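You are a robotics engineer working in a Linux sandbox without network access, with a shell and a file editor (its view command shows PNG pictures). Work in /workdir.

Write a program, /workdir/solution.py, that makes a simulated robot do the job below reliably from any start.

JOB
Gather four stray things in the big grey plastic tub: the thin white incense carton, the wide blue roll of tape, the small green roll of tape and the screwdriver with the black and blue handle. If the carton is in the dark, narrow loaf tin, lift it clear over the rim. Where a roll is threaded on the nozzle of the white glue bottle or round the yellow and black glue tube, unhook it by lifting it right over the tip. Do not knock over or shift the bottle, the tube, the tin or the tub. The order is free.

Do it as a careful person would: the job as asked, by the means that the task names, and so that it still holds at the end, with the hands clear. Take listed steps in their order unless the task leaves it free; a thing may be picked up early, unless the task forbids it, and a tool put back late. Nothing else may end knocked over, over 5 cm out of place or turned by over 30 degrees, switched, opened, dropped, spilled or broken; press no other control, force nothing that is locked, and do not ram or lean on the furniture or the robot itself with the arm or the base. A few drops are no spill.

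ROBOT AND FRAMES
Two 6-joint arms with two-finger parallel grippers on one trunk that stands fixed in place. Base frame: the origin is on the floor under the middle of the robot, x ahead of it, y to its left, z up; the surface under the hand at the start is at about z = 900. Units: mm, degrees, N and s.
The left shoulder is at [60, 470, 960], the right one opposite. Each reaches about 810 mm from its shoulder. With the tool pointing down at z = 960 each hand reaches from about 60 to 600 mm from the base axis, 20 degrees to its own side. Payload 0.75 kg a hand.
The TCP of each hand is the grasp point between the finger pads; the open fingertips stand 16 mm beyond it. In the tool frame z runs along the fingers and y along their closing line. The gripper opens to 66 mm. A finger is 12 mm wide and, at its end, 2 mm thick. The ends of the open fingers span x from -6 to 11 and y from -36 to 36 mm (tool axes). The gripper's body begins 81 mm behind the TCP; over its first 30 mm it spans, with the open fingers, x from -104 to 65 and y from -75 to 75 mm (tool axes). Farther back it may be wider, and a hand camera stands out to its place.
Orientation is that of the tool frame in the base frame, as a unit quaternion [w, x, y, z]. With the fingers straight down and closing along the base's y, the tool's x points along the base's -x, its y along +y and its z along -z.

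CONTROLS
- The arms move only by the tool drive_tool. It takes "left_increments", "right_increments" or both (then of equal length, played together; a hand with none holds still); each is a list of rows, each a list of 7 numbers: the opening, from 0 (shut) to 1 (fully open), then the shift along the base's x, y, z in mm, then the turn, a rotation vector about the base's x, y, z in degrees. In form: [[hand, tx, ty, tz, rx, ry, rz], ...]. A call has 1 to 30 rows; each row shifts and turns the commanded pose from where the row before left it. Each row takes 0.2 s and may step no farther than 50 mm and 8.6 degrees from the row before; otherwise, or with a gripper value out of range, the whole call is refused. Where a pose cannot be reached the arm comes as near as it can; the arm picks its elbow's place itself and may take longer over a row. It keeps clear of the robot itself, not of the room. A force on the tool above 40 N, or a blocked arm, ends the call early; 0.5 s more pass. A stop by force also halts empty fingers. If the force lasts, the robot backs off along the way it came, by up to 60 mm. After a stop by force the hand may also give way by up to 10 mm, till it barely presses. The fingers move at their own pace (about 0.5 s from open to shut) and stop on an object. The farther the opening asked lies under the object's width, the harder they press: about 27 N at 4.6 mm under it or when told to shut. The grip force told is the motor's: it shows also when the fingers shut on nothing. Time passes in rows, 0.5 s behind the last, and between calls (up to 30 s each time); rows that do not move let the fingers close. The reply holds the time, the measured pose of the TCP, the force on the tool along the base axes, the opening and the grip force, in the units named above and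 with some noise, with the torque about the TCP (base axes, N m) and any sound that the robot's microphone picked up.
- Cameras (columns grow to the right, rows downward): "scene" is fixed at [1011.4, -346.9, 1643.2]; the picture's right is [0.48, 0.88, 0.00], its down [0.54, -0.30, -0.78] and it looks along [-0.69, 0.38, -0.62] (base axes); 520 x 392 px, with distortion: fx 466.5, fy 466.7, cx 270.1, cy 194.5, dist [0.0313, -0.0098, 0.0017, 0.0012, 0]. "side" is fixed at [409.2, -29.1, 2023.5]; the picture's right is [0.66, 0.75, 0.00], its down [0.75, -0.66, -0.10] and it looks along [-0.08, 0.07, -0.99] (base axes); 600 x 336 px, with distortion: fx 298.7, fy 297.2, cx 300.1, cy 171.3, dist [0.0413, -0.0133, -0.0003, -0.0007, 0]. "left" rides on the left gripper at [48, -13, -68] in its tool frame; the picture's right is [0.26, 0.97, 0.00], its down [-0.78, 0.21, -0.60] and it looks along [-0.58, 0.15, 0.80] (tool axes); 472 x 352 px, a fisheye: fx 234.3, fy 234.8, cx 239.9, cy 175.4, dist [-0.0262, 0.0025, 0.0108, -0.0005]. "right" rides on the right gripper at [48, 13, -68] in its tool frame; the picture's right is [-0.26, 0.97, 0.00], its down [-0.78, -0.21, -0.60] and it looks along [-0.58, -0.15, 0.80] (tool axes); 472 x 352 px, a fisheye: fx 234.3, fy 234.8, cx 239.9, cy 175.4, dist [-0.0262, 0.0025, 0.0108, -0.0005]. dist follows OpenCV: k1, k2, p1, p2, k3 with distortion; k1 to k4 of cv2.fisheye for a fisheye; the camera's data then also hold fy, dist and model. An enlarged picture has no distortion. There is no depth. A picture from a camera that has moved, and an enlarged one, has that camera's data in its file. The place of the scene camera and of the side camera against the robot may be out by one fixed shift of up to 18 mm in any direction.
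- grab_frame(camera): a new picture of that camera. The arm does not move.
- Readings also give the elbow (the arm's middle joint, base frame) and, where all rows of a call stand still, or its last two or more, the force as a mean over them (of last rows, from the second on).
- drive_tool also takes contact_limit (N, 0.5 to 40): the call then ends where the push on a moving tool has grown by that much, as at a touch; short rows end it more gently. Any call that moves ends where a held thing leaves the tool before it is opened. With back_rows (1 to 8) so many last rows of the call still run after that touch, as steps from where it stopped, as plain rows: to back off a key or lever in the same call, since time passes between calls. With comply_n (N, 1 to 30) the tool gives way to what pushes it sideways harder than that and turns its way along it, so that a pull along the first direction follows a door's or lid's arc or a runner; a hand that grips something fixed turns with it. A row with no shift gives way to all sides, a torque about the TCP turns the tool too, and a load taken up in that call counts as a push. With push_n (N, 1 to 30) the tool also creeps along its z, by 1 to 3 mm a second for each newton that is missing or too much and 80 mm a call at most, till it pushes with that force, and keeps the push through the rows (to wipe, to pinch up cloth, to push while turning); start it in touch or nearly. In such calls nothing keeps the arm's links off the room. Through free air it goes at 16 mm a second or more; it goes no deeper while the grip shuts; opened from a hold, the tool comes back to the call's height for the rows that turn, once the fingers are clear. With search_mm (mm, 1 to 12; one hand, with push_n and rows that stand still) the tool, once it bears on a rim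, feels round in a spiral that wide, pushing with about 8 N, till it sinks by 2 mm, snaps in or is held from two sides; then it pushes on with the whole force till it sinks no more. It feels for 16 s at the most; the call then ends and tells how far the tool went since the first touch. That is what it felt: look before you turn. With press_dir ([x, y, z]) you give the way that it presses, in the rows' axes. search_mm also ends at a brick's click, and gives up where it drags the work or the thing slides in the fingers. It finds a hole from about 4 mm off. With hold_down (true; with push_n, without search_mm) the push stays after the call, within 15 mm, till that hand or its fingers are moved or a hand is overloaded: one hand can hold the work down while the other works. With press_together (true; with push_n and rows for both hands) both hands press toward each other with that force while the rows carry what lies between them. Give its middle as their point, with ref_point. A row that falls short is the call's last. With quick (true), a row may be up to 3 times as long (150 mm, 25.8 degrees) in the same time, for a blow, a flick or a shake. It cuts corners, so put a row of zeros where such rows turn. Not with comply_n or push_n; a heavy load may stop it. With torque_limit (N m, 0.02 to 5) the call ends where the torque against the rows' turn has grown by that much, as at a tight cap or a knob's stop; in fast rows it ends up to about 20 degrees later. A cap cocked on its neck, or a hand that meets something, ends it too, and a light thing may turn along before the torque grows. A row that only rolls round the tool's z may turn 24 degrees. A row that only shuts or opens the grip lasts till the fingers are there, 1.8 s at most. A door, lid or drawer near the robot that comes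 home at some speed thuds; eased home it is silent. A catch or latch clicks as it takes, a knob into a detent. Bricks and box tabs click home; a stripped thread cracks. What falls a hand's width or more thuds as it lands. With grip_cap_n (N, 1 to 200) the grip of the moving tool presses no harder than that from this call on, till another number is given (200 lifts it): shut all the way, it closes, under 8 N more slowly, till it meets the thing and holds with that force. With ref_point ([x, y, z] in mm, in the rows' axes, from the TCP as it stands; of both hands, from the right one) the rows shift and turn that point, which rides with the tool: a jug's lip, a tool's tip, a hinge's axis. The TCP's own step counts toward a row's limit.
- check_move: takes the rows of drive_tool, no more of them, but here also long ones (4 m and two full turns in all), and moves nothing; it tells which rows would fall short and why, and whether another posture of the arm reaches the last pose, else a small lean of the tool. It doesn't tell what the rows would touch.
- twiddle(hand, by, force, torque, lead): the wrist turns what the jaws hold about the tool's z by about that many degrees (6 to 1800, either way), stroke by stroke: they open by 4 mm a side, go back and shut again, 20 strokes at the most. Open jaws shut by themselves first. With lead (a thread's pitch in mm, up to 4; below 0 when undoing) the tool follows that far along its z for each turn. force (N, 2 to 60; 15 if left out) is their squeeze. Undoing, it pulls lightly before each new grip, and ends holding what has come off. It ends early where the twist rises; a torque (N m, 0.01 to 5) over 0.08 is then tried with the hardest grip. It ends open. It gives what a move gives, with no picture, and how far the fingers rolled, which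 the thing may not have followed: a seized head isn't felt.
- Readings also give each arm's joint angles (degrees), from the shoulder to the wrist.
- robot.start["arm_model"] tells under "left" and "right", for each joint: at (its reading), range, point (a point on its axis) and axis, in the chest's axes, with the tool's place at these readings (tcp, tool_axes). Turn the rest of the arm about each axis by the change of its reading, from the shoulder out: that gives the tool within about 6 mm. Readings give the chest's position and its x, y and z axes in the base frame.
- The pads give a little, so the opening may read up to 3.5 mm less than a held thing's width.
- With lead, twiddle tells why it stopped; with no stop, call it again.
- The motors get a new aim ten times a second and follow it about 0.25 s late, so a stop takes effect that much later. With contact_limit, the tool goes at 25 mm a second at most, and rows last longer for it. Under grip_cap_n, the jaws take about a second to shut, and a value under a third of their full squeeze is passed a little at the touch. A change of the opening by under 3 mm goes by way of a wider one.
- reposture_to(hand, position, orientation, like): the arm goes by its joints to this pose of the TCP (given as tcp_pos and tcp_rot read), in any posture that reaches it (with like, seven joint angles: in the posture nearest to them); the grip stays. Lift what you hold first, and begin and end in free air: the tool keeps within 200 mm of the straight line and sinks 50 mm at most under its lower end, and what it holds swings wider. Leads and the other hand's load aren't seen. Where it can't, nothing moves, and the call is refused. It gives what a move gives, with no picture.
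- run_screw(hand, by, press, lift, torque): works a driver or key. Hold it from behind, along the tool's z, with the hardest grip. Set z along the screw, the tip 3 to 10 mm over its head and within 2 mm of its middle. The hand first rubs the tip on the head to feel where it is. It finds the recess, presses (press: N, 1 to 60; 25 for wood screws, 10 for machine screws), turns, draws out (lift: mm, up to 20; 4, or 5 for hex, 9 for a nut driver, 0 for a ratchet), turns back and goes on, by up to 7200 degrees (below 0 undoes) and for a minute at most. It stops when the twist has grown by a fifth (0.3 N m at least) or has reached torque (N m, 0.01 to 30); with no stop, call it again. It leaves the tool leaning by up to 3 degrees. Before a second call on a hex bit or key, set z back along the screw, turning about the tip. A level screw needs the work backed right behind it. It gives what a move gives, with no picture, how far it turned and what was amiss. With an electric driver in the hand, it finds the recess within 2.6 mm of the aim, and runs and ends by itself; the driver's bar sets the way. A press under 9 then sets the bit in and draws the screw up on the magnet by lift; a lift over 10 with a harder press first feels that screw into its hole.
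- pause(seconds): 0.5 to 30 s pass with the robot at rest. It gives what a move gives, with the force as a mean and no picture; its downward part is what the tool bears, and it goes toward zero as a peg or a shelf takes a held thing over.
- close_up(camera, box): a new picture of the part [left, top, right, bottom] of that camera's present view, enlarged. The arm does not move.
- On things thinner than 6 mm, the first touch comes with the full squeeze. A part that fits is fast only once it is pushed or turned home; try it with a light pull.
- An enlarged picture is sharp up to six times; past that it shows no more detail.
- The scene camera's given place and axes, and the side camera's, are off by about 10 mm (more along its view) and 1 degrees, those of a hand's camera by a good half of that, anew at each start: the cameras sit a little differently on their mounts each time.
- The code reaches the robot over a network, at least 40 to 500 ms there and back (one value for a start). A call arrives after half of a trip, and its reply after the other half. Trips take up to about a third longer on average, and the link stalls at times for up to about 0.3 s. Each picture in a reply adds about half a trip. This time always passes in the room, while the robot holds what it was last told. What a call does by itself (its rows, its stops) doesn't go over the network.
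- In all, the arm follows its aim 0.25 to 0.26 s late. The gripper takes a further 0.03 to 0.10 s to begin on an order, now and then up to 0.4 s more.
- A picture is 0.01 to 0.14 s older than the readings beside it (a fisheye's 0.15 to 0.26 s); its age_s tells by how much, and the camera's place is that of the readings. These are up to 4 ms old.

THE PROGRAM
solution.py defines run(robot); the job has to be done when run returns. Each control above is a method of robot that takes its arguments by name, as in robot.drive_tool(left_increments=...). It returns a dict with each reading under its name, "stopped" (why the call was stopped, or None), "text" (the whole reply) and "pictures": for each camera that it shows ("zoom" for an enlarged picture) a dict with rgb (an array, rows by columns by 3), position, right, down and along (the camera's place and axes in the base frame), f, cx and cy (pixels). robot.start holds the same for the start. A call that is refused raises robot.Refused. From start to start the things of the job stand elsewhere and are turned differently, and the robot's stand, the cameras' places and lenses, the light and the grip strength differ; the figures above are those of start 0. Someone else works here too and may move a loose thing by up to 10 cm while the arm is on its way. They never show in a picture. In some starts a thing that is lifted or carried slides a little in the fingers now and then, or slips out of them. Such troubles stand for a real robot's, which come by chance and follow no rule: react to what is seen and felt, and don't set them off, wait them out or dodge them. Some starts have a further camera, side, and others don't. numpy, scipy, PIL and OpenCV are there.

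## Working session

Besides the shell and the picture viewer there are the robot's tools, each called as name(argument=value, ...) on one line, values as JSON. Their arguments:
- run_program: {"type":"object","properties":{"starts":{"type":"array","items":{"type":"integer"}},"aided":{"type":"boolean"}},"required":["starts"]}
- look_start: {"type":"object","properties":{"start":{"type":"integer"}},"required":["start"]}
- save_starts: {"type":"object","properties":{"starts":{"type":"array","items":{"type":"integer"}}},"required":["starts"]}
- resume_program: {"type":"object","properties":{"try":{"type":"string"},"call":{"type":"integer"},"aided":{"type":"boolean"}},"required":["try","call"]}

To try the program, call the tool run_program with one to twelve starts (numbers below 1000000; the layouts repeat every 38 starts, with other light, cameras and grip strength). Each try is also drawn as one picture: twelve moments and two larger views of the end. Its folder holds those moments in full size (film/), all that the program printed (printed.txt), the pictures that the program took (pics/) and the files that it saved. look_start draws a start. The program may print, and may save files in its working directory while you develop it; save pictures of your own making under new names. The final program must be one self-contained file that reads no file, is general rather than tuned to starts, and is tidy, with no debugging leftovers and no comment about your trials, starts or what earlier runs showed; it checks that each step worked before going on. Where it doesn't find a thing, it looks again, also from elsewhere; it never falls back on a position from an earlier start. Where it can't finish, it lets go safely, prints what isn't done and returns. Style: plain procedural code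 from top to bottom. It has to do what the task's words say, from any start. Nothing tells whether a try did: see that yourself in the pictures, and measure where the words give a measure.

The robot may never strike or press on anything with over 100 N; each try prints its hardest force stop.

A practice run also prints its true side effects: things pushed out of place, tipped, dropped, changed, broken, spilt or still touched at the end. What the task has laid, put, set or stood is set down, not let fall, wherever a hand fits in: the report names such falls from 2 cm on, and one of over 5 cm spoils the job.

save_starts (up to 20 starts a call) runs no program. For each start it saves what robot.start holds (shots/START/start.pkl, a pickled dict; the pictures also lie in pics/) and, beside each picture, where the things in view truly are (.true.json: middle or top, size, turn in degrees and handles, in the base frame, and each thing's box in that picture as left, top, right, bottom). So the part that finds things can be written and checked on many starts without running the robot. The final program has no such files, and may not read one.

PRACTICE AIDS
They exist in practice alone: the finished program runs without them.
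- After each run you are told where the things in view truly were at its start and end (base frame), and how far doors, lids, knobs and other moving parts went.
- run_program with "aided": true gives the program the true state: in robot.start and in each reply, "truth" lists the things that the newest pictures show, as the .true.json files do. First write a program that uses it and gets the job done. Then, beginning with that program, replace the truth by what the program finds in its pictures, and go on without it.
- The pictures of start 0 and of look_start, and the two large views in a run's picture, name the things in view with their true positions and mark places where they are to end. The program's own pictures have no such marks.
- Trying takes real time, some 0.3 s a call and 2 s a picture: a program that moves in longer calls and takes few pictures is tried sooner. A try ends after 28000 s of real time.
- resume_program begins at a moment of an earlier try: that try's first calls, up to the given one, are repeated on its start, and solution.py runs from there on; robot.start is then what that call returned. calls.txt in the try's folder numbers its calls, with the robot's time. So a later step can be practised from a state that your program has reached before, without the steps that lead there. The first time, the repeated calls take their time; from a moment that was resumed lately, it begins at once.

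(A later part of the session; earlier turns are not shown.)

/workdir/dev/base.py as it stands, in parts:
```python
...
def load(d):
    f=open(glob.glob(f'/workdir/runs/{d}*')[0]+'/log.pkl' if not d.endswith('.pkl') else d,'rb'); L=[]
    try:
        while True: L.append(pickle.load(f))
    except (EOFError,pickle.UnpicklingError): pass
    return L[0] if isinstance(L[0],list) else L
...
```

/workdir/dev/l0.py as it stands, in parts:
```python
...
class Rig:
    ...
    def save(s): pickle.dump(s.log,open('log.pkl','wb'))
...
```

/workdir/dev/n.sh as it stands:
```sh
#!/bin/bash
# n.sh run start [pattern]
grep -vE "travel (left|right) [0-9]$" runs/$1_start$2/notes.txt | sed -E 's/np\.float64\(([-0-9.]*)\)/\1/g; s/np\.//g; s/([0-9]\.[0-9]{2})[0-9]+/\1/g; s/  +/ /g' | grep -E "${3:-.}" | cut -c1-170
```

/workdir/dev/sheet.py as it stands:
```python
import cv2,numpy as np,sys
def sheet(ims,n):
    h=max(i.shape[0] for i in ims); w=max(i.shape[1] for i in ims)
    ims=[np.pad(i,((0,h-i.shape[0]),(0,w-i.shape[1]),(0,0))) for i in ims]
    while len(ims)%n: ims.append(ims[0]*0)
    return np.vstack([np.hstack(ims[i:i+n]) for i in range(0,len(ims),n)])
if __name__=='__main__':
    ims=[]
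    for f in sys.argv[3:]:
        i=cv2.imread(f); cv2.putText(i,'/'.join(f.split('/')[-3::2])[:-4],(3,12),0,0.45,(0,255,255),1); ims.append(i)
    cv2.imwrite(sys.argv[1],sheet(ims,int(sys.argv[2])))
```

run_program(starts=[41,42,44,48,50,51], aided=true)

```text
start 41: the program ran to its end; ended at 1094 s after 703 calls; force stops 0; side effects: none; picture: runs/017_start41/film.png
truly, at the start (base frame, mm): incense box middle [349.0, 195.0, 911.0], turned -90.0 degrees; scrap tub middle [380.0, -50.0, 945.0], turned -90.0 degrees; insulating tape middle [459.0, -341.0, 1030.0], turned -124.0 degrees; masking tape middle [340.0, -307.0, 912.0], turned -90.0 degrees; bit screwdriver middle [572.0, 403.0, 914.0], turned 108.0 degrees; contact glue tube middle [330.0, -290.0, 975.0], turned -90.0 degrees; glue bottle middle [459.0, -341.0, 987.0], turned -124.0 degrees; loaf tin middle [365.0, 195.0, 935.0], turned 0.0 degrees; flat bit middle [547.0, -403.0, 903.0], turned -50.0 degrees; support batten middle [555.0, -630.0, 922.0], turned -90.0 degrees; red lead plug middle [623.0, 158.0, 943.0], turned -90.0 degrees; black lead plug middle [623.0, 182.0, 943.0], turned -90.0 degrees
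truly, at the end (base frame, mm): incense box middle [375.0, 208.0, 917.0], turned 80.0 degrees; scrap tub middle [379.0, -49.0, 945.0], turned -90.0 degrees; insulating tape middle [417.0, -120.0, 913.0], turned -84.0 degrees; masking tape middle [335.0, -29.0, 916.0], turned -95.0 degrees; bit screwdriver middle [462.0, -70.0, 919.0], turned 35.0 degrees; contact glue tube middle [306.0, -301.0, 975.0], turned -92.0 degrees; glue bottle middle [461.0, -342.0, 987.0], turned -121.0 degrees; loaf tin middle [365.0, 195.0, 935.0], turned 0.0 degrees; flat bit middle [547.0, -403.0, 903.0], turned -50.0 degrees; support batten middle [555.0, -630.0, 922.0], turned -90.0 degrees; small heating element middle [655.0, 565.0, 934.0], turned 80.0 degrees
truly, parts that move: driver trigger slides from 0 (shut) to 8 (open) mm: -0 at the start, -0 to -0 on the way, -0 at the end; driver chuck turns from 0 (shut) to 360 (open) degrees: -0 at the start, -0 to -0 on the way, 0 at the end; direction switch slides from -4 (shut) to 4 (open) mm: -0 at the start, -0 to -0 on the way, -0 at the end; meter dial turns from 0 (shut) to 165 (open) degrees: 0 at the start, 0 to 0 on the way, 0 at the end; top tool drawer slides from 0 (shut) to 420 (open) mm: 0 at the start, 0 to 0 on the way, 0 at the end; second tool drawer slides from 0 (shut) to 420 (open) mm: 0 at the start, 0 to 0 on the way, 0 at the end
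blue roll: it is not where it was
blue roll: it slipped out of the fingers
blue roll: there is no room to take it
screwdriver: it slipped out of the fingers
screwdriver: set down in the tub
carton: it slipped out of the fingers
green roll: it slipped out of the fingers
blue roll: set down in the tub
carton: it is nowhere to be seen
carton: it is nowhere to be seen
carton: it is nowhere to be seen
carton: it is nowhere to be seen
Not done: not in the tub: carton

start 42: the program ran to its end; ended at 1110 s after 602 calls; force stops 0; side effects: meter is still touched; meter dial is still touched; picture: runs/017_start42/film.png
truly, at the start (base frame, mm): incense box middle [349.0, 145.0, 911.0], turned -90.0 degrees; scrap tub middle [380.0, -100.0, 945.0], turned -90.0 degrees; insulating tape middle [437.0, -318.0, 1030.0], turned 80.0 degrees; masking tape middle [340.0, -357.0, 912.0], turned -90.0 degrees; bit screwdriver middle [572.0, 353.0, 914.0], turned 108.0 degrees; contact glue tube middle [330.0, -340.0, 975.0], turned -90.0 degrees; glue bottle middle [437.0, -318.0, 987.0], turned 79.0 degrees; loaf tin middle [365.0, 145.0, 935.0], turned 0.0 degrees; 13 amp fuse middle [527.0, -212.0, 903.0], turned -10.0 degrees; small heating element middle [655.0, 515.0, 934.0], turned 80.0 degrees
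truly, at the end (base frame, mm): incense box middle [380.0, 118.0, 959.0], turned -180.0 degrees; scrap tub middle [380.0, -99.0, 945.0], turned -90.0 degrees; insulating tape middle [408.0, -181.0, 936.0], turned 3.0 degrees; masking tape middle [407.0, -165.0, 916.0], turned -132.0 degrees; bit screwdriver middle [500.0, 125.0, 915.0], turned -164.0 degrees; contact glue tube middle [326.0, -341.0, 975.0], turned -61.0 degrees; glue bottle middle [437.0, -317.0, 987.0], turned 78.0 degrees; loaf tin middle [365.0, 145.0, 935.0], turned 0.0 degrees; meter dial middle [678.0, 120.0, 939.0], turned to -0.0 degrees (shut 0.0, open 165.0); multimeter middle [690.0, 120.0, 919.0], turned -90.0 degrees; black lead plug middle [623.0, 132.0, 943.0], turned -90.0 degrees; red lead plug middle [623.0, 108.0, 943.0], turned -90.0 degrees; red test lead middle [642.0, 2.0, 905.0]; black test lead middle [607.0, 3.0, 905.0]; cross bit middle [513.0, 38.0, 912.0], turned -164.0 degrees; battery pack middle [743.0, 334.0, 934.0], turned -67.0 degrees
truly, parts that move: direction switch slides from -4 (shut) to 4 (open) mm: -0 at the start, -0 to -0 on the way, -0 at the end; driver trigger slides from 0 (shut) to 8 (open) mm: -0 at the start, -0 to -0 on the way, -0 at the end; driver chuck turns from 0 (shut) to 360 (open) degrees: -0 at the start, -0 to -0 on the way, -0 at the end; meter dial turns from 0 (shut) to 165 (open) degrees: 0 at the start, 0 to 0.3 on the way, -0 at the end; top tool drawer slides from 0 (shut) to 420 (open) mm: 0 at the start, 0 to 0 on the way, 0 at the end; battery release button turns from 0 (shut) to 14 (open) degrees: -0 at the start, -0 to -0 on the way, -0 at the end
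blue roll: it slipped out of the fingers
blue roll: set down in the tub
screwdriver: it slipped out of the fingers
carton: it is not where it was
screwdriver: it is not where it was
screwdriver: it is not where it was
carton: it slipped out of the fingers
green roll: it slipped out of the fingers
screwdriver: it is not where it was
Traceback (most recent call last):
  File "solution.py", line 1372, in run
    try: _run(p)
         ~~~~^^^
  File "solution.py", line 1342, in run
    trouble = gather(rig, [kind for kind in kinds if kind not in rig.lost])
  File "solution.py", line 1322, in gather
    back_out(rig, grasp.hand)
    ~~~~~~~~^^^^^^^^^^^^^^^^^
  File "solution.py", line 1222, in back_out
    move(rig, hand, *rig.way_out.pop())
    ~~~~^^^^^^^^^^^^^^^^^^^^^^^^^^^^^^^
  File "solution.py", line 1194, in move
    return follow(rig, hand, straight(hand, pose_now(rig, hand), (tcp, axes), step * 0.95), step)
  File "solution.py", line 1162, in follow
    if drive(rig, {hand: path}, step):
       ~~~~~^^^^^^^^^^^^^^^^^^^^^^^^^
  File "solution.py", line 177, in drive
    rig.reply = rig.robot.drive_tool(**{k: v[first:first + 30] for k, v in rows.items()}, **options)
                ~~~~~~~~~~~~~~~~~~~~^^^^^^^^^^^^^^^^^^^^^^^^^^^^^^^^^^^^^^^^^^^^^^^^^^^^^^^^^^^^^^^^
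  File "solution.py", line 1360, in call
    try: r = getattr(s.r, name)(**kw)
             ~~~~~~~~~~~~~~~~~~^^^^^^
Refused: row 1 steps farther than a row can; nothing moved

start 44: the program ran to its end; ended at 875 s after 506 calls; force stops 0; side effects: none; picture: runs/017_start44/film.png
truly, at the start (base frame, mm): incense box middle [352.0, 231.0, 911.0], turned -91.0 degrees; scrap tub middle [380.0, 0.0, 945.0], turned -90.0 degrees; insulating tape middle [451.0, -303.0, 1030.0], turned 75.0 degrees; masking tape middle [340.0, -257.0, 912.0], turned -90.0 degrees; bit screwdriver middle [572.0, 453.0, 914.0], turned 108.0 degrees; contact glue tube middle [330.0, -240.0, 975.0], turned -90.0 degrees; glue bottle middle [451.0, -303.0, 987.0], turned 75.0 degrees; loaf tin middle [368.0, 231.0, 935.0], turned -1.0 degrees; support batten middle [555.0, -580.0, 922.0], turned -90.0 degrees; flat bit middle [547.0, -353.0, 903.0], turned -50.0 degrees
truly, at the end (base frame, mm): incense box middle [333.0, 60.0, 911.0], turned 138.0 degrees; scrap tub middle [380.0, -1.0, 945.0], turned -90.0 degrees; insulating tape middle [461.0, -92.0, 913.0], turned 173.0 degrees; masking tape middle [340.0, -19.0, 960.0], turned -175.0 degrees; bit screwdriver middle [415.0, 10.0, 919.0], turned 5.0 degrees; contact glue tube middle [330.0, -240.0, 975.0], turned -90.0 degrees; glue bottle middle [451.0, -303.0, 987.0], turned 74.0 degrees; loaf tin middle [368.0, 231.0, 935.0], turned -1.0 degrees; support batten middle [555.0, -580.0, 922.0], turned -90.0 degrees; impact driver middle [740.0, 434.0, 1039.0], turned -67.0 degrees
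truly, parts that move: driver trigger slides from 0 (shut) to 8 (open) mm: -0 at the start, -0 to -0 on the way, -0 at the end; driver chuck turns from 0 (shut) to 360 (open) degrees: -0 at the start, -0 to -0 on the way, -0 at the end; direction switch slides from -4 (shut) to 4 (open) mm: -0 at the start, -0 to -0 on the way, -0 at the end; meter dial turns from 0 (shut) to 165 (open) degrees: 0 at the start, 0 to 0 on the way, 0 at the end; spare battery release button turns from 0 (shut) to 14 (open) degrees: -0 at the start, -0 to -0 on the way, -0 at the end; top tool drawer slides from 0 (shut) to 420 (open) mm: 0 at the start, 0 to 0 on the way, 0 at the end; second tool drawer slides from 0 (shut) to 420 (open) mm: 0 at the start, 0 to 0 on the way, 0 at the end
blue roll: it slipped out of the fingers
screwdriver: it slipped out of the fingers
screwdriver: set down in the tub
carton: it slipped out of the fingers
carton: set down in the tub
green roll: it slipped out of the fingers
green roll: set down in the tub
All four things are in the tub.

start 48: the program ran to its end; ended at 1557 s after 803 calls; force stops 0; side effects: none; picture: runs/017_start48/film.png
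truly, at the start (base frame, mm): incense box middle [399.0, 195.0, 911.0], turned -90.0 degrees; scrap tub middle [430.0, -50.0, 945.0], turned -90.0 degrees; insulating tape middle [513.0, -296.0, 1030.0], turned -178.0 degrees; masking tape middle [390.0, -307.0, 912.0], turned -90.0 degrees; bit screwdriver middle [622.0, 403.0, 914.0], turned 108.0 degrees; contact glue tube middle [380.0, -290.0, 975.0], turned -90.0 degrees; glue bottle middle [513.0, -296.0, 987.0], turned -179.0 degrees; loaf tin middle [415.0, 195.0, 935.0], turned 0.0 degrees
truly, at the end (base frame, mm): incense box middle [446.0, -4.0, 911.0], turned -162.0 degrees; scrap tub middle [430.0, -49.0, 945.0], turned -90.0 degrees; insulating tape middle [511.0, -244.0, 909.0], turned -141.0 degrees; masking tape middle [410.0, -310.0, 954.0], turned -145.0 degrees; bit screwdriver middle [365.0, -50.0, 919.0], turned -16.0 degrees; contact glue tube middle [370.0, -298.0, 975.0], turned -87.0 degrees; glue bottle middle [513.0, -296.0, 987.0], turned -178.0 degrees; loaf tin middle [415.0, 195.0, 935.0], turned 0.0 degrees; support batten middle [605.0, -630.0, 922.0], turned -90.0 degrees
truly, parts that move: driver trigger slides from 0 (shut) to 8 (open) mm: -0 at the start, -0 to -0 on the way, -0 at the end; direction switch slides from -4 (shut) to 4 (open) mm: -0 at the start, -0 to -0 on the way, -0 at the end; driver chuck turns from 0 (shut) to 360 (open) degrees: -0 at the start, -0 to -0 on the way, -0 at the end; meter dial turns from 0 (shut) to 165 (open) degrees: 0 at the start, 0 to 0 on the way, 0 at the end; top tool drawer slides from 0 (shut) to 420 (open) mm: 0 at the start, 0 to 0 on the way, 0 at the end; second tool drawer slides from 0 (shut) to 420 (open)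 mm: 0 at the start, 0 to 0 on the way, 0 at the end
blue roll: it slipped out of the fingers
screwdriver: it slipped out of the fingers
screwdriver: set down in the tub
carton: it slipped out of the fingers
carton: set down in the tub
green roll: it slipped out of the fingers
green roll: there is no room to take it
green roll: there is no room to take it
green roll: it is not in the fingers as meant
green roll: there is no room to take it
blue roll: it is nowhere to be seen
blue roll: it is nowhere to be seen
blue roll: it is nowhere to be seen
blue roll: it is nowhere to be seen
Not done: not in the tub: blue roll, green roll

start 50: the program ran to its end; ended at 1050 s after 658 calls; force stops 0; side effects: none; picture: runs/017_start50/film.png
truly, at the start (base frame, mm): incense box middle [449.0, 145.0, 911.0], turned -90.0 degrees; scrap tub middle [480.0, -100.0, 945.0], turned -90.0 degrees; insulating tape middle [567.0, -407.0, 1030.0], turned -102.0 degrees; masking tape middle [440.0, -357.0, 912.0], turned -90.0 degrees; bit screwdriver middle [672.0, 353.0, 914.0], turned 108.0 degrees; contact glue tube middle [430.0, -340.0, 975.0], turned -90.0 degrees; glue bottle middle [567.0, -407.0, 987.0], turned -103.0 degrees; loaf tin middle [465.0, 145.0, 935.0], turned 0.0 degrees
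truly, at the end (base frame, mm): incense box middle [504.0, -67.0, 911.0], turned 67.0 degrees; scrap tub middle [480.0, -100.0, 945.0], turned -90.0 degrees; insulating tape middle [532.0, -12.0, 913.0], turned -52.0 degrees; masking tape middle [528.0, -162.0, 916.0], turned -105.0 degrees; bit screwdriver middle [658.0, 218.0, 915.0], turned 81.0 degrees; contact glue tube middle [430.0, -340.0, 975.0], turned -90.0 degrees; glue bottle middle [567.0, -407.0, 987.0], turned -103.0 degrees; loaf tin middle [462.0, 143.0, 935.0], turned -1.0 degrees
truly, parts that move: direction switch slides from -4 (shut) to 4 (open) mm: -0 at the start, -0 to -0 on the way, -0 at the end; driver trigger slides from 0 (shut) to 8 (open) mm: -0 at the start, -0 to -0 on the way, -0 at the end; meter dial turns from 0 (shut) to 165 (open) degrees: 0 at the start, 0 to 0 on the way, 0 at the end; top tool drawer slides from 0 (shut) to 420 (open) mm: 0 at the start, 0 to 0 on the way, 0 at the end; second tool drawer slides from 0 (shut) to 420 (open) mm: 0 at the start, 0 to 0 on the way, 0 at the end; battery release button turns from 0 (shut) to 14 (open) degrees: -0 at the start, -0 to -0 on the way, -0 at the end
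blue roll: it slipped out of the fingers
blue roll: set down in the tub
screwdriver: it slipped out of the fingers
screwdriver: there is no room to take it
screwdriver: the fingers did not get round it
carton: it slipped out of the fingers
carton: set down in the tub
green roll: it slipped out of the fingers
green roll: set down in the tub
screwdriver: the fingers did not get round it
screwdriver: the fingers did not get round it
Not done: not in the tub: screwdriver

start 51: the program ran to its end; ended at 1036 s after 701 calls; force stops 0; side effects: sealant tube tipped; sealant tube was pushed out of place; picture: runs/017_start51/film.png
truly, at the start (base frame, mm): incense box middle [399.0, 145.0, 911.0], turned -90.0 degrees; scrap tub middle [430.0, -100.0, 945.0], turned -90.0 degrees; insulating tape middle [503.0, -415.0, 1030.0], turned -85.0 degrees; masking tape middle [390.0, -357.0, 912.0], turned -90.0 degrees; bit screwdriver middle [622.0, 353.0, 914.0], turned 108.0 degrees; contact glue tube middle [380.0, -340.0, 975.0], turned -90.0 degrees; glue bottle middle [503.0, -415.0, 987.0], turned -85.0 degrees; loaf tin middle [415.0, 145.0, 935.0], turned 0.0 degrees; 13 amp fuse middle [577.0, -212.0, 903.0], turned -10.0 degrees
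truly, at the end (base frame, mm): incense box middle [472.0, -68.0, 911.0], turned -138.0 degrees; scrap tub middle [430.0, -99.0, 945.0], turned -90.0 degrees; insulating tape middle [358.0, -8.0, 913.0], turned 22.0 degrees; masking tape middle [458.0, -171.0, 916.0], turned 114.0 degrees; bit screwdriver middle [682.0, 245.0, 923.0], turned 22.0 degrees; contact glue tube middle [325.0, -430.0, 910.0], turned -28.0 degrees; glue bottle middle [503.0, -416.0, 987.0], turned -85.0 degrees; loaf tin middle [415.0, 145.0, 935.0], turned 0.0 degrees; flat bit middle [597.0, -453.0, 903.0], turned -50.0 degrees
truly, parts that move: driver trigger slides from 0 (shut) to 8 (open) mm: -0 at the start, -0 to -0 on the way, -0 at the end; driver chuck turns from 0 (shut) to 360 (open) degrees: -0 at the start, -0 to -0 on the way, -0 at the end; direction switch slides from -4 (shut) to 4 (open) mm: -0 at the start, -0 to -0 on the way, -0 at the end; meter dial turns from 0 (shut) to 165 (open) degrees: 0 at the start, 0 to 0 on the way, 0 at the end; top tool drawer slides from 0 (shut) to 420 (open) mm: 0 at the start, 0 to 0 on the way, 0 at the end
blue roll: it slipped out of the fingers
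blue roll: it is not in the fingers as meant
blue roll: set down in the tub
screwdriver: it slipped out of the fingers
screwdriver: it is not where it was
screwdriver: it is not where it was
carton: it slipped out of the fingers
carton: set down in the tub
green roll: it slipped out of the fingers
green roll: set down in the tub
screwdriver: it is not where it was
screwdriver: it is not where it was
Not done: not in the tub: screwdriver
```

```bash
cd /workdir && for s in 41 42 48 50 51; do echo "=== $s"; dev/n.sh 017 $s "FAULT|RESULT|found|plan|look|STOPPED|REFUSED|OUT OF|at grasp" | sed -E "s/'tub'.*'tube': '[0-9.]*', //; s/array//g; s/ roll//g; s/screwdriver/screw/g; s/'//g" | cut -c1-150 | awk '!(/look/ && /score 0.[6-9]/)' | head -48; done
```

```text
=== 41
 52 53.4 found {blue: 0.72, screw: 0.94, carton: 0.77, green: 0.51} set() 
 52 53.4 found {blue: 0.86, screw: 0.91, carton: 0.95, green: 0.89} set() 
 52 53.4 plan blue (right, 40, -14, -0.0, -2.0, False) [ 376.7 -115.9 916.5] 22.6
 55 89.8 look blue [ 0.5 -1.1 0. ] score 0.59
 57 92.1 look blue [-2.8 11.6 1.6] score 0.09
 60 101.3 RESULT blue it is not where it was
111 153.2 found {blue: 0.86, screw: 0.86, carton: 0.83, green: 0.91} set()
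111 153.2 plan blue (right, 35, -21, 0.0, -2.0, False) [ 387.2 -116. 916.5] 22.6
114 186.2 look blue [-2.3 -0.1 -0.1] score 0.49
116 188.5 look blue [ 0.5 -0. -0.3] score 0.50
121 195.8 at grasp [0.1 1. 1.4]
129 213.5 FAULT blue 30.4 [ 338.4 -200.8 1129.1] 0.0
131 217.7 RESULT blue it slipped out of the fingers
182 269.9 found {blue: 0.92, screw: 0.87, carton: 0.93, green: 0.74} set()
182 269.9 RESULT blue there is no room to take it
233 345.5 found {blue: 0.91, screw: 0.90, carton: 0.84, green: 0.76} set()
233 345.5 plan screw (left, 20, 7, 0.0, 0.0, False) [442.3 -25.2 919.5] 12.7
243 378.5 at grasp [-0.2 0.1 -0.2]
251 392.2 FAULT screw 6.8 [ 549.9 361.2 1051.1] 0.0
253 396.1 RESULT screw it slipped out of the fingers
304 448.1 found {blue: 0.91, screw: 0.87, carton: 0.86, green: 0.76} set()
304 448.1 plan screw (left, 25, 7, 0.0, 0.0, False) [440.6 -44.7 919.5] 12.2
314 486.6 at grasp [ 0.8 -0.3 0.4]
332 520.7 RESULT screw None
332 520.7 plan carton (left, 10, 0, 0.0, 0.0, False) [351.1 -7.5 911. ] 14.8
342 548.9 at grasp [ 0.7 0.1 -0.5]
349 562.1 FAULT carton 30.9 [ 370.4 129. 1056.5] 0.0
351 567.6 RESULT carton it slipped out of the fingers
402 619.6 found {blue: 0.89, screw: 0.92, carton: 0.90, green: 0.80} {car
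402 619.6 plan green (right, 10, 0, 0.0, 0.0, False) [342.2 3.1 913.5] 19.6
407 655.4 look green [-0.5 0.3 -0.2] score 0.44
412 662.5 at grasp [-0.8 0.4 -0.4]
419 675.5 FAULT green 57.4 [ 430.9 -137.6 1095.3] 0.0
421 680.8 RESULT green it slipped out of the fingers
472 733.0 found {blue: 0.92, screw: 0.93, carton: 0.90, green: 0.94} {car
472 733.0 plan blue (right, 10, 7, -0.0, 2.0, False) [342. -14.9 916.5] 17.1
482 776.6 at grasp [ 1. 0. -1.3]
487 785.5 replan blue [341.7 -32.9 916.5] 17.3
500 811.4 RESULT blue None
500 811.4 RESULT carton it is nowhere to be seen
551 863.5 found {blue: 0.88, screw: 0.93, carton: 0.90, green: 0.95} {car
551 863.5 RESULT carton it is nowhere to be seen
602 940.5 found {blue: 0.86, screw: 0.91, carton: 0.90, green: 0.96} {car
602 940.5 RESULT carton it is nowhere to be seen
653 1017.7 found {blue: 0.88, screw: 0.94, carton: 0.90, green: 0.95} {ca
653 1017.7 RESULT carton it is nowhere to be seen
704 1094.4 found {blue: 0.89, screw: 0.93, carton: 0.90, green: 0.94} {ca
=== 42
 52 63.7 found {blue: 0.81, screw: 0.85, carton: 0.99, green: 0.77} set() 
 52 63.7 found {blue: 0.79, screw: 0.95, carton: 0.99, green: 0.83} set() 
 52 63.7 plan blue (right, 40, 7, -0.0, 1.0, False) [ 364. -168.5 916.5] 13.6
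 55 99.0 look blue [-0.6 0.2 0.7] score 0.54
 57 101.6 look blue [-0.4 -0.6 0.5] score 0.56
 62 110.2 at grasp [-0.3 -0.3 1.4]
 70 127.7 FAULT blue 14.0 [ 387.2 -320.5 1115.1] 0.0
 72 133.2 RESULT blue it slipped out of the fingers
123 195.1 found {blue: 0.74, screw: 0.95, carton: 0.99, green: 0.87} set()
123 195.1 plan blue (right, 10, 0, 0.0, 2.0, False) [ 410.5 -159.5 916.5] 22.4
131 233.0 at grasp [-0.6 -0.5 2.2]
149 271.6 RESULT blue None
149 271.6 plan screw (left, 30, 0, 0.0, 0.0, False) [347.5 -78.5 919.5] 15.3
157 290.7 at grasp [ 1.1 -1.1 -2. ]
165 307.4 FAULT screw 42.5 [ 505.1 151.5 1044.9] 0.0
167 313.1 RESULT screw it slipped out of the fingers
218 376.2 found {blue: 0.92, screw: 0.74, carton: 0.99, green: 0.82} {scr
218 376.2 plan carton (left, 15, 0, 0.0, 0.0, False) [346. -68. 911.] 11.9
223 412.1 look carton [11.2 -3.2 1.2] score 0.02
226 420.6 RESULT carton it is not where it was
277 482.9 found {blue: 0.94, screw: 0.54, carton: 1.00, green: 0.85} set()
277 482.9 plan screw (left, 45, -7, 0.0, 0.0, True) [401.5 -50. 919.5] 13.0
280 518.0 look screw [-0.5 6.7 -0.1] score 0.33
282 523.7 RESULT screw it is not where it was
333 586.5 found {blue: 0.91, screw: 0.51, carton: 1.00, green: 0.84} set()
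333 586.5 plan screw (left, 45, -14, 0.0, 0.0, True) [400. -50. 919.5] 11.7
336 621.7 look screw [-1. 3.7 0.1] score 0.35
338 624.3 look screw [0.2 0.9 0.1] score 0.20
341 632.4 RESULT screw it is not where it was
392 695.0 found {blue: 0.94, screw: 0.54, carton: 1.00, green: 0.86} set()
392 695.0 plan carton (left, -5, -14, -1.0, -0.0, False) [365.5 4. 911. ] 11.4
402 741.0 at grasp [-0.4 -1.4 0.7]
410 758.6 FAULT carton 55.7 [ 371.7 61.1 1058.1] 0.0
412 764.3 RESULT carton it slipped out of the fingers
463 826.9 found {blue: 0.89, screw: 0.54, carton: 0.96, green: 0.81} {car
463 826.9 plan green (right, 10, 0, 0.0, 0.0, False) [355. -66.5 913.5] 15.0
473 871.9 at grasp [-0.4 -1.1 -0. ]
480 887.2 FAULT green 57.7 [ 413.8 -169.5 1093.7] 0.0
482 892.5 RESULT green it slipped out of the fingers
533 955.1 found {blue: 0.78, screw: 0.55, carton: 0.96, green: 0.38} {car
533 955.1 plan screw (left, 45, -14, 0.0, 0.0, True) [338.5 -84.5 919.5] 14.9
536 990.3 look screw [-2.2 6.4 0. ] score 0.33
538 992.8 look screw [7.2 0.6 0.8] score 0.17
541 1000.9 RESULT screw it is not where it was
592 1063.6 found {blue: 0.82, screw: 0.51, carton: 0.96, green: 0.70} {ca
592 1063.6 plan screw (left, 45, -14, 0.0, 0.0, True) [337. -86. 919.5] 14.9
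595 1098.6 look screw [-0.8 3.5 0. ] score 0.28
597 1101.6 look screw [1.6 0.8 1.1] score 0.20
=== 48
 52 76.7 found {blue: 0.62, screw: 0.91, carton: 0.78, green: 0.51} set() 
 52 76.7 found {blue: 0.79, screw: 0.98, carton: 1.00, green: 0.84} set() 
 52 76.7 plan blue (right, 40, 7, -0.0, 1.0, False) [ 472. -113. 916.5] 14.6
 59 120.5 at grasp [-0.3 0.7 -0.5]
 67 141.0 FAULT blue 25.4 [ 425.2 -273. 1077.3] 0.0
 69 145.5 RESULT blue it slipped out of the fingers
120 220.1 found {blue: 0.61, screw: 0.99, carton: 1.00, green: 0.77} {blu
120 220.1 plan screw (left, 35, 0, 0.0, 0.0, False) [445. -77. 919.5] 15.1
130 264.8 at grasp [1. 0.9 0.4]
138 282.8 FAULT screw 26.1 [ 589. 265. 1055.7] 0.0
140 288.9 RESULT screw it slipped out of the fingers
191 364.1 found {blue: 0.61, screw: 1.00, carton: 1.00, green: 0.82} {blu
191 364.1 plan screw (left, 20, -14, 0.0, 0.0, False) [373. -14. 919.5] 12.9
201 409.1 at grasp [-0.6 -0.1 -0.1]
219 449.1 RESULT screw None
219 449.1 plan carton (left, 15, 0, 0.0, 0.0, False) [436. -23. 911.] 12.8
226 469.2 at grasp [ 0.4 0.5 -0.9]
234 485.6 FAULT carton 14.7 [ 413.9 162.7 1056.4] 0.0
236 491.4 RESULT carton it slipped out of the fingers
287 566.2 found {blue: 0.61, screw: 0.86, carton: 1.00, green: 0.78} {blu
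287 566.2 plan carton (left, -5, -14, -1.0, 0.0, False) [445. -5. 911.] 10.7
297 611.7 at grasp [-0.7 0.8 -0.6]
315 653.0 RESULT carton None
315 653.0 plan green (right, 10, 0, 0.0, 0.0, False) [409. -95. 913.5] 14.3
323 669.5 at grasp [-0.4 0.1 -2.1]
330 684.2 FAULT green 33.3 [ 488.3 -225.2 1107.1] 0.0
332 689.8 RESULT green it slipped out of the fingers
383 764.9 found {blue: 0.61, screw: 0.87, carton: 0.99, green: 0.69} {blu
383 764.9 RESULT green there is no room to take it
434 864.4 found {blue: 0.61, screw: 0.85, carton: 1.00, green: 0.66} {blu
434 864.4 RESULT green there is no room to take it
485 962.2 found {blue: 0.61, screw: 0.85, carton: 0.99, green: 0.67} {blu
485 962.2 plan green (right, 0, 21, -0.0, 1.0, False) [ 481. -140. 913.5] 19.5
492 997.3 at grasp [0.5 0.1 0.9]
498 1009.9 RESULT green it is not in the fingers as meant
549 1084.4 found {blue: 0.61, screw: 0.84, carton: 0.99, green: 0.61} {bl
549 1084.4 RESULT green there is no room to take it
600 1181.8 found {blue: 0.61, screw: 0.85, carton: 1.00, green: 0.64} {bl
600 1181.8 RESULT blue it is nowhere to be seen
651 1275.9 found {blue: 0.61, screw: 0.85, carton: 1.00, green: 0.61} {bl
651 1275.9 RESULT blue it is nowhere to be seen
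702 1371.2 found {blue: 0.61, screw: 0.88, carton: 0.99, green: 0.63} {bl
702 1371.2 RESULT blue it is nowhere to be seen
753 1463.8 found {blue: 0.61, screw: 0.85, carton: 0.99, green: 0.61} {bl
753 1463.8 RESULT blue it is nowhere to be seen
804 1556.5 found {blue: 0.61, screw: 0.89, carton: 1.00, green: 0.64} {bl
=== 50
 52 59.8 found {blue: 0.76, screw: 0.92, carton: 0.82, green: 0.72} set() 
 52 59.8 found {blue: 0.78, screw: 0.95, carton: 0.97, green: 0.71} set() 
 52 59.8 plan blue (right, 40, 7, -0.0, 1.0, False) [ 526. -165.5 916.5] 16.0
 55 95.3 look blue [-0.3 -0.2 -0.3] score 0.52
 57 97.9 look blue [0.2 0.3 0.2] score 0.56
 62 105.6 at grasp [ 0.6 -0.8 -0.4]
 70 123.2 FAULT blue 5.3 [ 465.8 -357.3 1101.6] 0.0
 72 127.8 RESULT blue it slipped out of the fingers
123 186.5 found {blue: 0.80, screw: 0.93, carton: 1.00, green: 0.69} set()
123 186.5 plan blue (right, 35, -21, 0.0, -2.0, False) [ 535. -174.5 916.5] 8.3
126 214.4 look blue [-1.7 -0.1 0.1] score 0.50
132 224.0 at grasp [-0.7 1.5 1.1]
137 236.8 replan blue [ 526. -165.5 916.5] 15.3
150 262.9 RESULT blue None
150 262.9 plan screw (left, 45, 0, 0.0, 0.0, False) [ 445. -111.5 919.5] 9.9
160 285.4 at grasp [0.3 0. 0.9]
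167 299.6 FAULT screw 23.5 [ 613.2 219.3 1022.6] 0.0
169 305.1 RESULT screw it slipped out of the fingers
220 363.9 found {blue: 0.88, screw: 0.94, carton: 0.96, green: 0.72} set()
220 363.9 RESULT screw there is no room to take it
271 439.2 found {blue: 0.88, screw: 0.99, carton: 0.99, green: 0.71} set()
271 439.2 plan screw (left, 30, -14, 0.0, 0.0, False) [ 445. -110. 919.5] 1.3
284 479.4 RESULT screw the fingers did not get round it
335 538.2 found {blue: 0.89, screw: 0.99, carton: 0.99, green: 0.73} set()
335 538.2 plan carton (left, 20, 0, 0.0, 0.0, False) [499. -65. 911.] 1.5
345 570.2 at grasp [0.5 1.3 1.3]
353 584.0 FAULT carton 23.5 [ 480.1 97. 1059.6] 0.0
355 589.4 RESULT carton it slipped out of the fingers
406 648.0 found {blue: 0.89, screw: 0.99, carton: 1.00, green: 0.71} set()
406 648.0 plan carton (left, 20, 0, 0.0, 0.0, False) [499. -66.5 911. ] 1.5
416 681.0 at grasp [0.7 0.8 0.3]
436 720.9 RESULT carton None
436 720.9 plan green (right, 40, 0, 0.0, 0.0, False) [535. -12.5 913.5] 11.5
445 737.0 at grasp [ 0.8 -1.3 0.6]
452 749.4 FAULT green 2.1 [ 564.6 -399.9 1133.8] 0.0
454 753.5 RESULT green it slipped out of the fingers
505 812.4 found {blue: 0.84, screw: 0.97, carton: 0.97, green: 0.66} set()
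505 812.4 plan green (right, 35, 0, 0.0, 0.0, False) [535. -11. 913.5] 13.8
508 829.3 look green [ 2.1 0.4 -1.5] score 0.54
510 831.8 look green [ 1. -0. 1.1] score 0.45
515 839.8 at grasp [-0.1 0.2 -1.4]
532 873.4 RESULT green None
532 873.4 plan screw (left, 35, -14, 0.0, 0.0, False) [ 445. -110. 919.5] 1.0
544 897.4 RESULT screw the fingers did not get round it
595 955.9 found {blue: 0.82, screw: 0.99, carton: 0.94, green: 0.85} set()
595 955.9 plan screw (left, 40, -14, 0.0, 0.0, False) [ 445. -110. 919.5] 1.2
608 990.8 RESULT screw the fingers did not get round it
659 1049.5 found {blue: 0.83, screw: 0.99, carton: 0.96, green: 0.82} set(
=== 51
 52 52.8 found {blue: 0.77, screw: 0.95, carton: 0.98, green: 0.68} set() 
 52 52.8 found {blue: 0.83, screw: 0.87, carton: 0.94, green: 0.78} set() 
 52 52.8 plan blue (right, 40, 7, -0.0, 1.0, False) [ 389.5 -159.5 916.5] 17.1
 59 93.9 at grasp [ 1. -0.9 -1.2]
 64 105.8 replan blue [ 461.5 -168.5 916.5] 13.6
 67 112.9 FAULT blue 22.3 [ 427.8 -328.6 1088.9] 0.0
 69 116.9 RESULT blue it slipped out of the fingers
120 168.5 found {blue: 0.84, screw: 0.86, carton: 1.00, green: 0.79} set()
120 168.5 plan blue (right, 45, -7, 1.0, -1.0, False) [ 451. -168.5 916.5] 13.5
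127 199.7 at grasp [ 0.9 -0.5 0.3]
132 208.6 RESULT blue it is not in the fingers as meant
183 260.3 found {blue: 0.69, screw: 0.91, carton: 0.99, green: 0.75} set()
183 260.3 plan blue (right, 45, 0, 1.0, -1.0, False) [ 461.5 -167. 916.5] 13.6
192 289.2 at grasp [0.2 0.6 1.2]
197 301.5 replan blue [ 461.5 -167. 916.5] 13.8
210 328.2 RESULT blue None
210 328.2 plan screw (left, 45, 0, 0.0, 0.0, False) [389.5 -86. 919.5] 11.4
218 346.3 at grasp [-0.4 -0.3 0.5]
226 360.4 FAULT screw 36.7 [ 553.1 187.1 1020.9] 0.0
228 365.8 RESULT screw it slipped out of the fingers
279 417.1 found {blue: 0.93, screw: 0.74, carton: 0.99, green: 0.78} set()
279 417.1 plan screw (left, 45, 7, 0.0, 0.0, False) [397. -93.5 919.5] 12.3
282 442.0 look screw [ 3.4 -3.8 0.7] score 0.15
284 447.0 RESULT screw it is not where it was
335 498.8 found {blue: 0.93, screw: 0.74, carton: 0.94, green: 0.80} set()
335 498.8 plan screw (left, 45, 7, 0.0, 0.0, False) [398.5 -93.5 919.5] 11.6
338 520.3 look screw [ 1.4 -0.8 0.4] score 0.15
340 525.5 RESULT screw it is not where it was
391 576.9 found {blue: 0.95, screw: 0.71, carton: 0.99, green: 0.76} set()
391 576.9 plan carton (left, 20, 0, -1.0, -0.0, False) [469. -57.5 911. ] 9.3
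401 606.8 at grasp [-0.2 0.2 -0.5]
409 619.9 FAULT carton 33.6 [ 467.5 73.4 1067.2] 0.0
411 625.0 RESULT carton it slipped out of the fingers
462 676.7 found {blue: 0.92, screw: 0.73, carton: 0.95, green: 0.76} set()
462 676.7 plan carton (left, 25, 0, -1.0, 0.0, False) [470.5 -57.5 911. ] 10.5
472 708.8 at grasp [-1.3 -1.1 -0.7]
493 746.7 RESULT carton None
493 746.7 plan green (right, 45, 0, 0.0, 0.0, False) [497.5 -3.5 913.5] 12.6
498 756.6 look green [ 2.1 0.2 -0.1] score 0.59
502 763.0 at grasp [-2.7 -2.5 -2. ]
509 774.2 FAULT green 7.1 [ 517.1 -384.9 1133.5] 0.0
511 778.7 RESULT green it slipped out of the fingers
562 830.5 found {blue: 0.93, screw: 0.71, carton: 0.97, green: 0.96} set()
562 830.5 plan green (right, 10, -7, 0.0, -1.0, False) [361. -3.5 913.5] 13.6
572 864.8 at grasp [ 0.2 0.1 -1.2]
590 900.4 RESULT green None
590 900.4 plan screw (left, 40, 7, 0.0, 0.0, False) [397. -84.5 919.5] 8.7
593 906.6 look screw [ 2. -2.9 0.4] score 0.16
```

View /workdir/runs/017_start42/film.png

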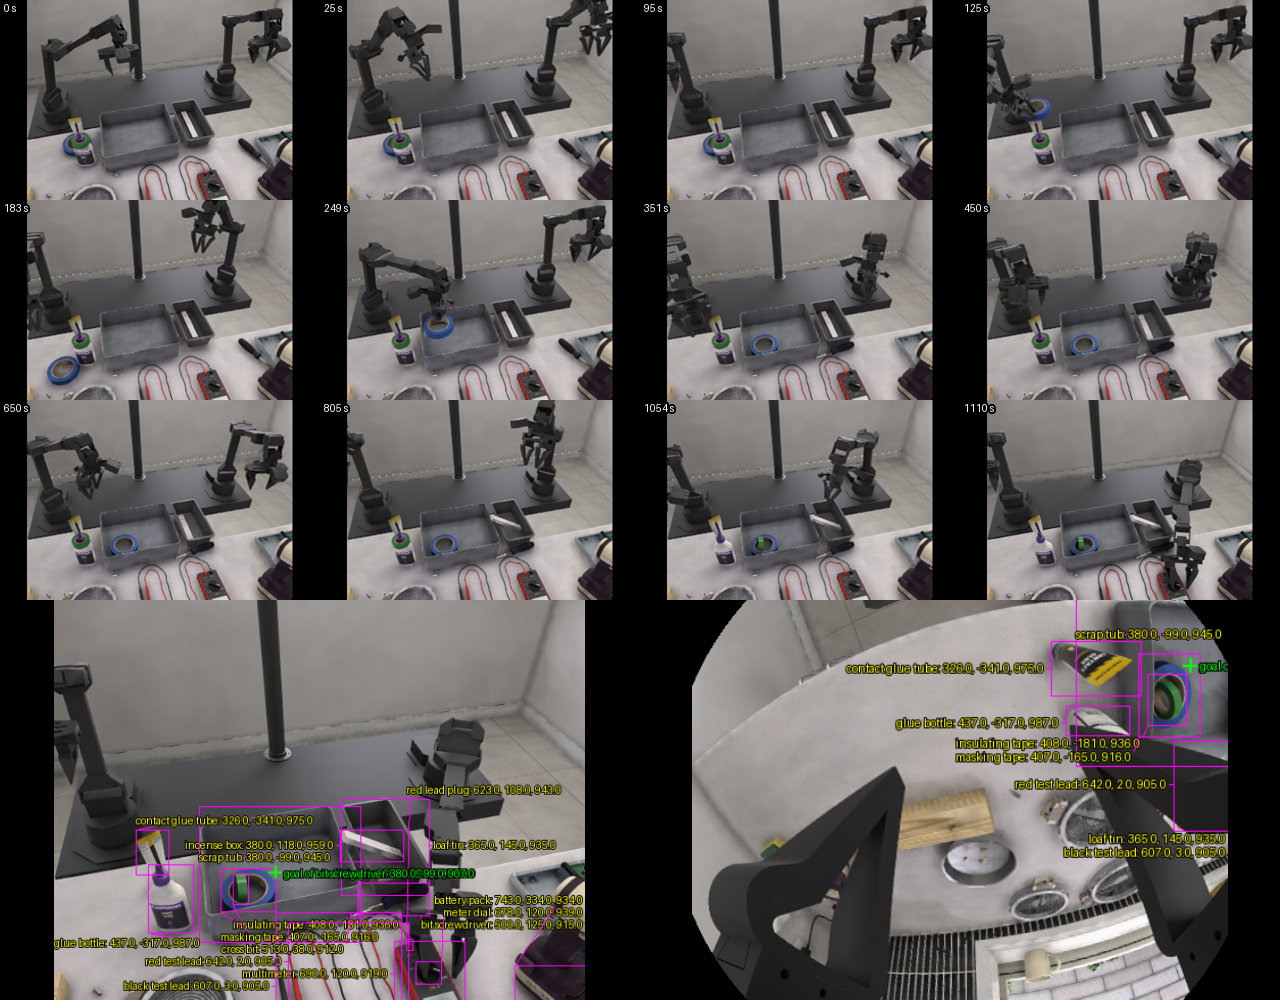

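```bash
cd /workdir && grep -n "rig.points" src/*.py; dev/n.sh 017 42 | tail -8; dev/n.sh 017 50 | sed -n '/^271/,/^284/p' | tail -9; python - <<'E'
exec(open('/workdir/dev/base.py').read())
L=load('/workdir/runs/017_start42/log.pkl')
for i in range(len(L)-8,len(L)):
    n,kw,r=L[i]
    if isinstance(r,str): print(i,n,r,np.round(kw['left_increments'][:2],1)); continue
    print(i,n,r.get('time'),r.get('left_tcp_pos'),r.get('left_joint angles'),r.get('left_force'),r.get('stopped'),len(kw.get('left_increments',[])))
L=load('/workdir/runs/017_start50/log.pkl')
for i in range(272,283):
    n,kw,r=L[i]
    print(i,n,r.get('time'),r.get('left_tcp_pos'),r.get('left_joint angles'),r.get('left_force'),r.get('stopped'),len(kw.get('left_increments',[])))
from PIL import Image
T=[]
for s,i in ((50,275),(51,280),(41,None),(48,None)):
    L=load(f'/workdir/runs/017_start{s}/log.pkl')
    if i:
        while L[i][0]!='grab_frame': i+=1
        T.append(cv2.resize(list(L[i][2]['pictures'].values())[0]['rgb'],(590,440)))
    else:
        f=sorted(glob.glob(f'/workdir/runs/017_start{s}/film/*'))[-1]; T.append(cv2.resize(np.array(Image.open(f).convert('RGB')),(590,440)))
Image.fromarray(np.vstack([np.hstack(T[:2]),np.hstack(T[2:])])).save('view/a.png')
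E
```

```text
src/p3_cam.py:158:    rig.points = meeting_points(eyes, lines, track, weight)[sure]
541 1000.9 RESULT screwdriver it is not where it was
592 1063.6 found {'tub': '0.66', 'tin': '0.52', 'bottle': '0.42', 'tube': '0.66', 'blue roll': '0.82', 'screwdriver': '0.51', 'carton': '0.96', 'green roll': '0.70'} {'ca
592 1063.6 plan screwdriver ('left', 45, -14, 0.0, 0.0, True) [337. -86. 919.5] 14.9
593 1094.5 travel left 0 -33
595 1098.6 look screwdriver [-0.8 3.5 0. ] score 0.28
597 1101.6 look screwdriver [1.6 0.8 1.1] score 0.20
603 1110.1 REFUSED row 1 steps farther than a row can; nothing moved
603 1110.1 real 1965 s, cpu 382 s, 281 MB
271 439.2 found {'tub': '0.61', 'tin': '0.55', 'bottle': '0.34', 'tube': '0.57', 'blue roll': '0.88', 'screwdriver': '0.99', 'carton': '0.99', 'green roll': '0.71'} set()
271 439.2 plan screwdriver ('left', 30, -14, 0.0, 0.0, False) [ 445. -110. 919.5] 1.3
272 456.5 travel left 0 -30
274 460.6 look screwdriver [-0.2 0. 0.1] score 0.91
276 463.1 look screwdriver [-1.2 0.4 1. ] score 0.89
283 475.3 travel left 0 -31
284 479.4 RESULT screwdriver the fingers did not get round it
595 drive_tool 1101.6 [682.2, 144.5, 979.5] [28.9, 45.3, 0.0, 47.5, -6.8, 39.7, 33.0] [-27.4, 14.7, -4.4] None 8
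596 grab_frame None None None None None 0
597 drive_tool 1104.1 [682.6, 145.5, 958.2] [28.9, 46.1, 0.0, 49.9, -7.8, 37.0, 34.8] [6.5, -3.4, 7.8] None 7
598 drive_tool 1105.5 [685.4, 145.6, 959.5] [28.8, 46.7, 0.0, 48.8, -8.3, 37.4, 34.3] [-23.3, 13.4, -2.1] None 3
599 drive_tool 1106.8 [683.9, 144.1, 957.9] [29.0, 46.7, 0.0, 48.9, -8.3, 37.5, 34.8] [27.2, -14.7, 0.1] None 3
600 drive_tool 1107.9 [682.7, 145.1, 958.3] [29.0, 46.0, 0.0, 50.4, -8.7, 36.4, 35.2] [24.1, -13.3, -0.3] None 2
601 drive_tool 1110.1 [686.9, 144.0, 954.2] [28.9, 46.4, 0.0, 51.2, -9.4, 33.5, 36.6] [7.8, -3.7, 13.4] None 7
602 drive_tool row 1 steps farther than a row can; nothing moved [[ 0.8  4.2 -2.  56.5 -2.7 -4.4  0.3]
 [ 0.8 -2.4  0.4  8.6  0.4  0.5 -0.4]]
272 drive_tool 460.6 [600.5, 236.8, 1033.3] [21.8, 25.0, 0.0, 66.2, 5.6, 56.2, 16.1] [-17.8, 7.0, -5.1] None 17
273 grab_frame None None None None None 0
274 drive_tool 463.1 [620.8, 224.2, 968.0] [22.2, 31.8, 0.0, 67.4, 6.2, 48.3, 15.0] [-2.7, 2.1, 4.5] None 8
275 grab_frame None None None None None 0
276 drive_tool 465.2 [623.3, 223.7, 948.6] [22.2, 32.8, 0.0, 69.7, 6.3, 44.5, 14.6] [2.4, -0.8, 5.8] None 6
277 drive_tool 466.4 [622.2, 223.3, 945.9] [22.1, 32.6, 0.0, 70.7, 7.1, 43.4, 14.6] [23.2, -9.3, 1.6] None 3
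278 drive_tool 467.7 [621.9, 224.0, 948.3] [22.1, 32.5, 0.0, 70.2, 6.6, 44.2, 14.3] [1.7, -0.1, -8.0] None 3
279 drive_tool 468.9 [621.1, 222.9, 947.3] [22.2, 32.5, 0.0, 70.5, 7.0, 43.9, 14.4] [22.4, -9.5, -0.3] None 3
280 drive_tool 471.0 [625.3, 226.2, 939.8] [21.9, 32.6, 0.0, 72.4, 7.0, 40.4, 14.4] [6.0, 1.1, 11.6] None 7
281 drive_tool 472.6 [622.2, 222.1, 968.5] [22.4, 31.8, 0.0, 67.6, 5.7, 47.4, 15.8] [0.8, -1.1, -8.5] None 5
282 drive_tool 475.3 [599.3, 236.0, 1038.3] [21.8, 24.4, 0.0, 66.3, 5.8, 56.1, 15.3] [1.1, -1.1, -7.4] None 10
```

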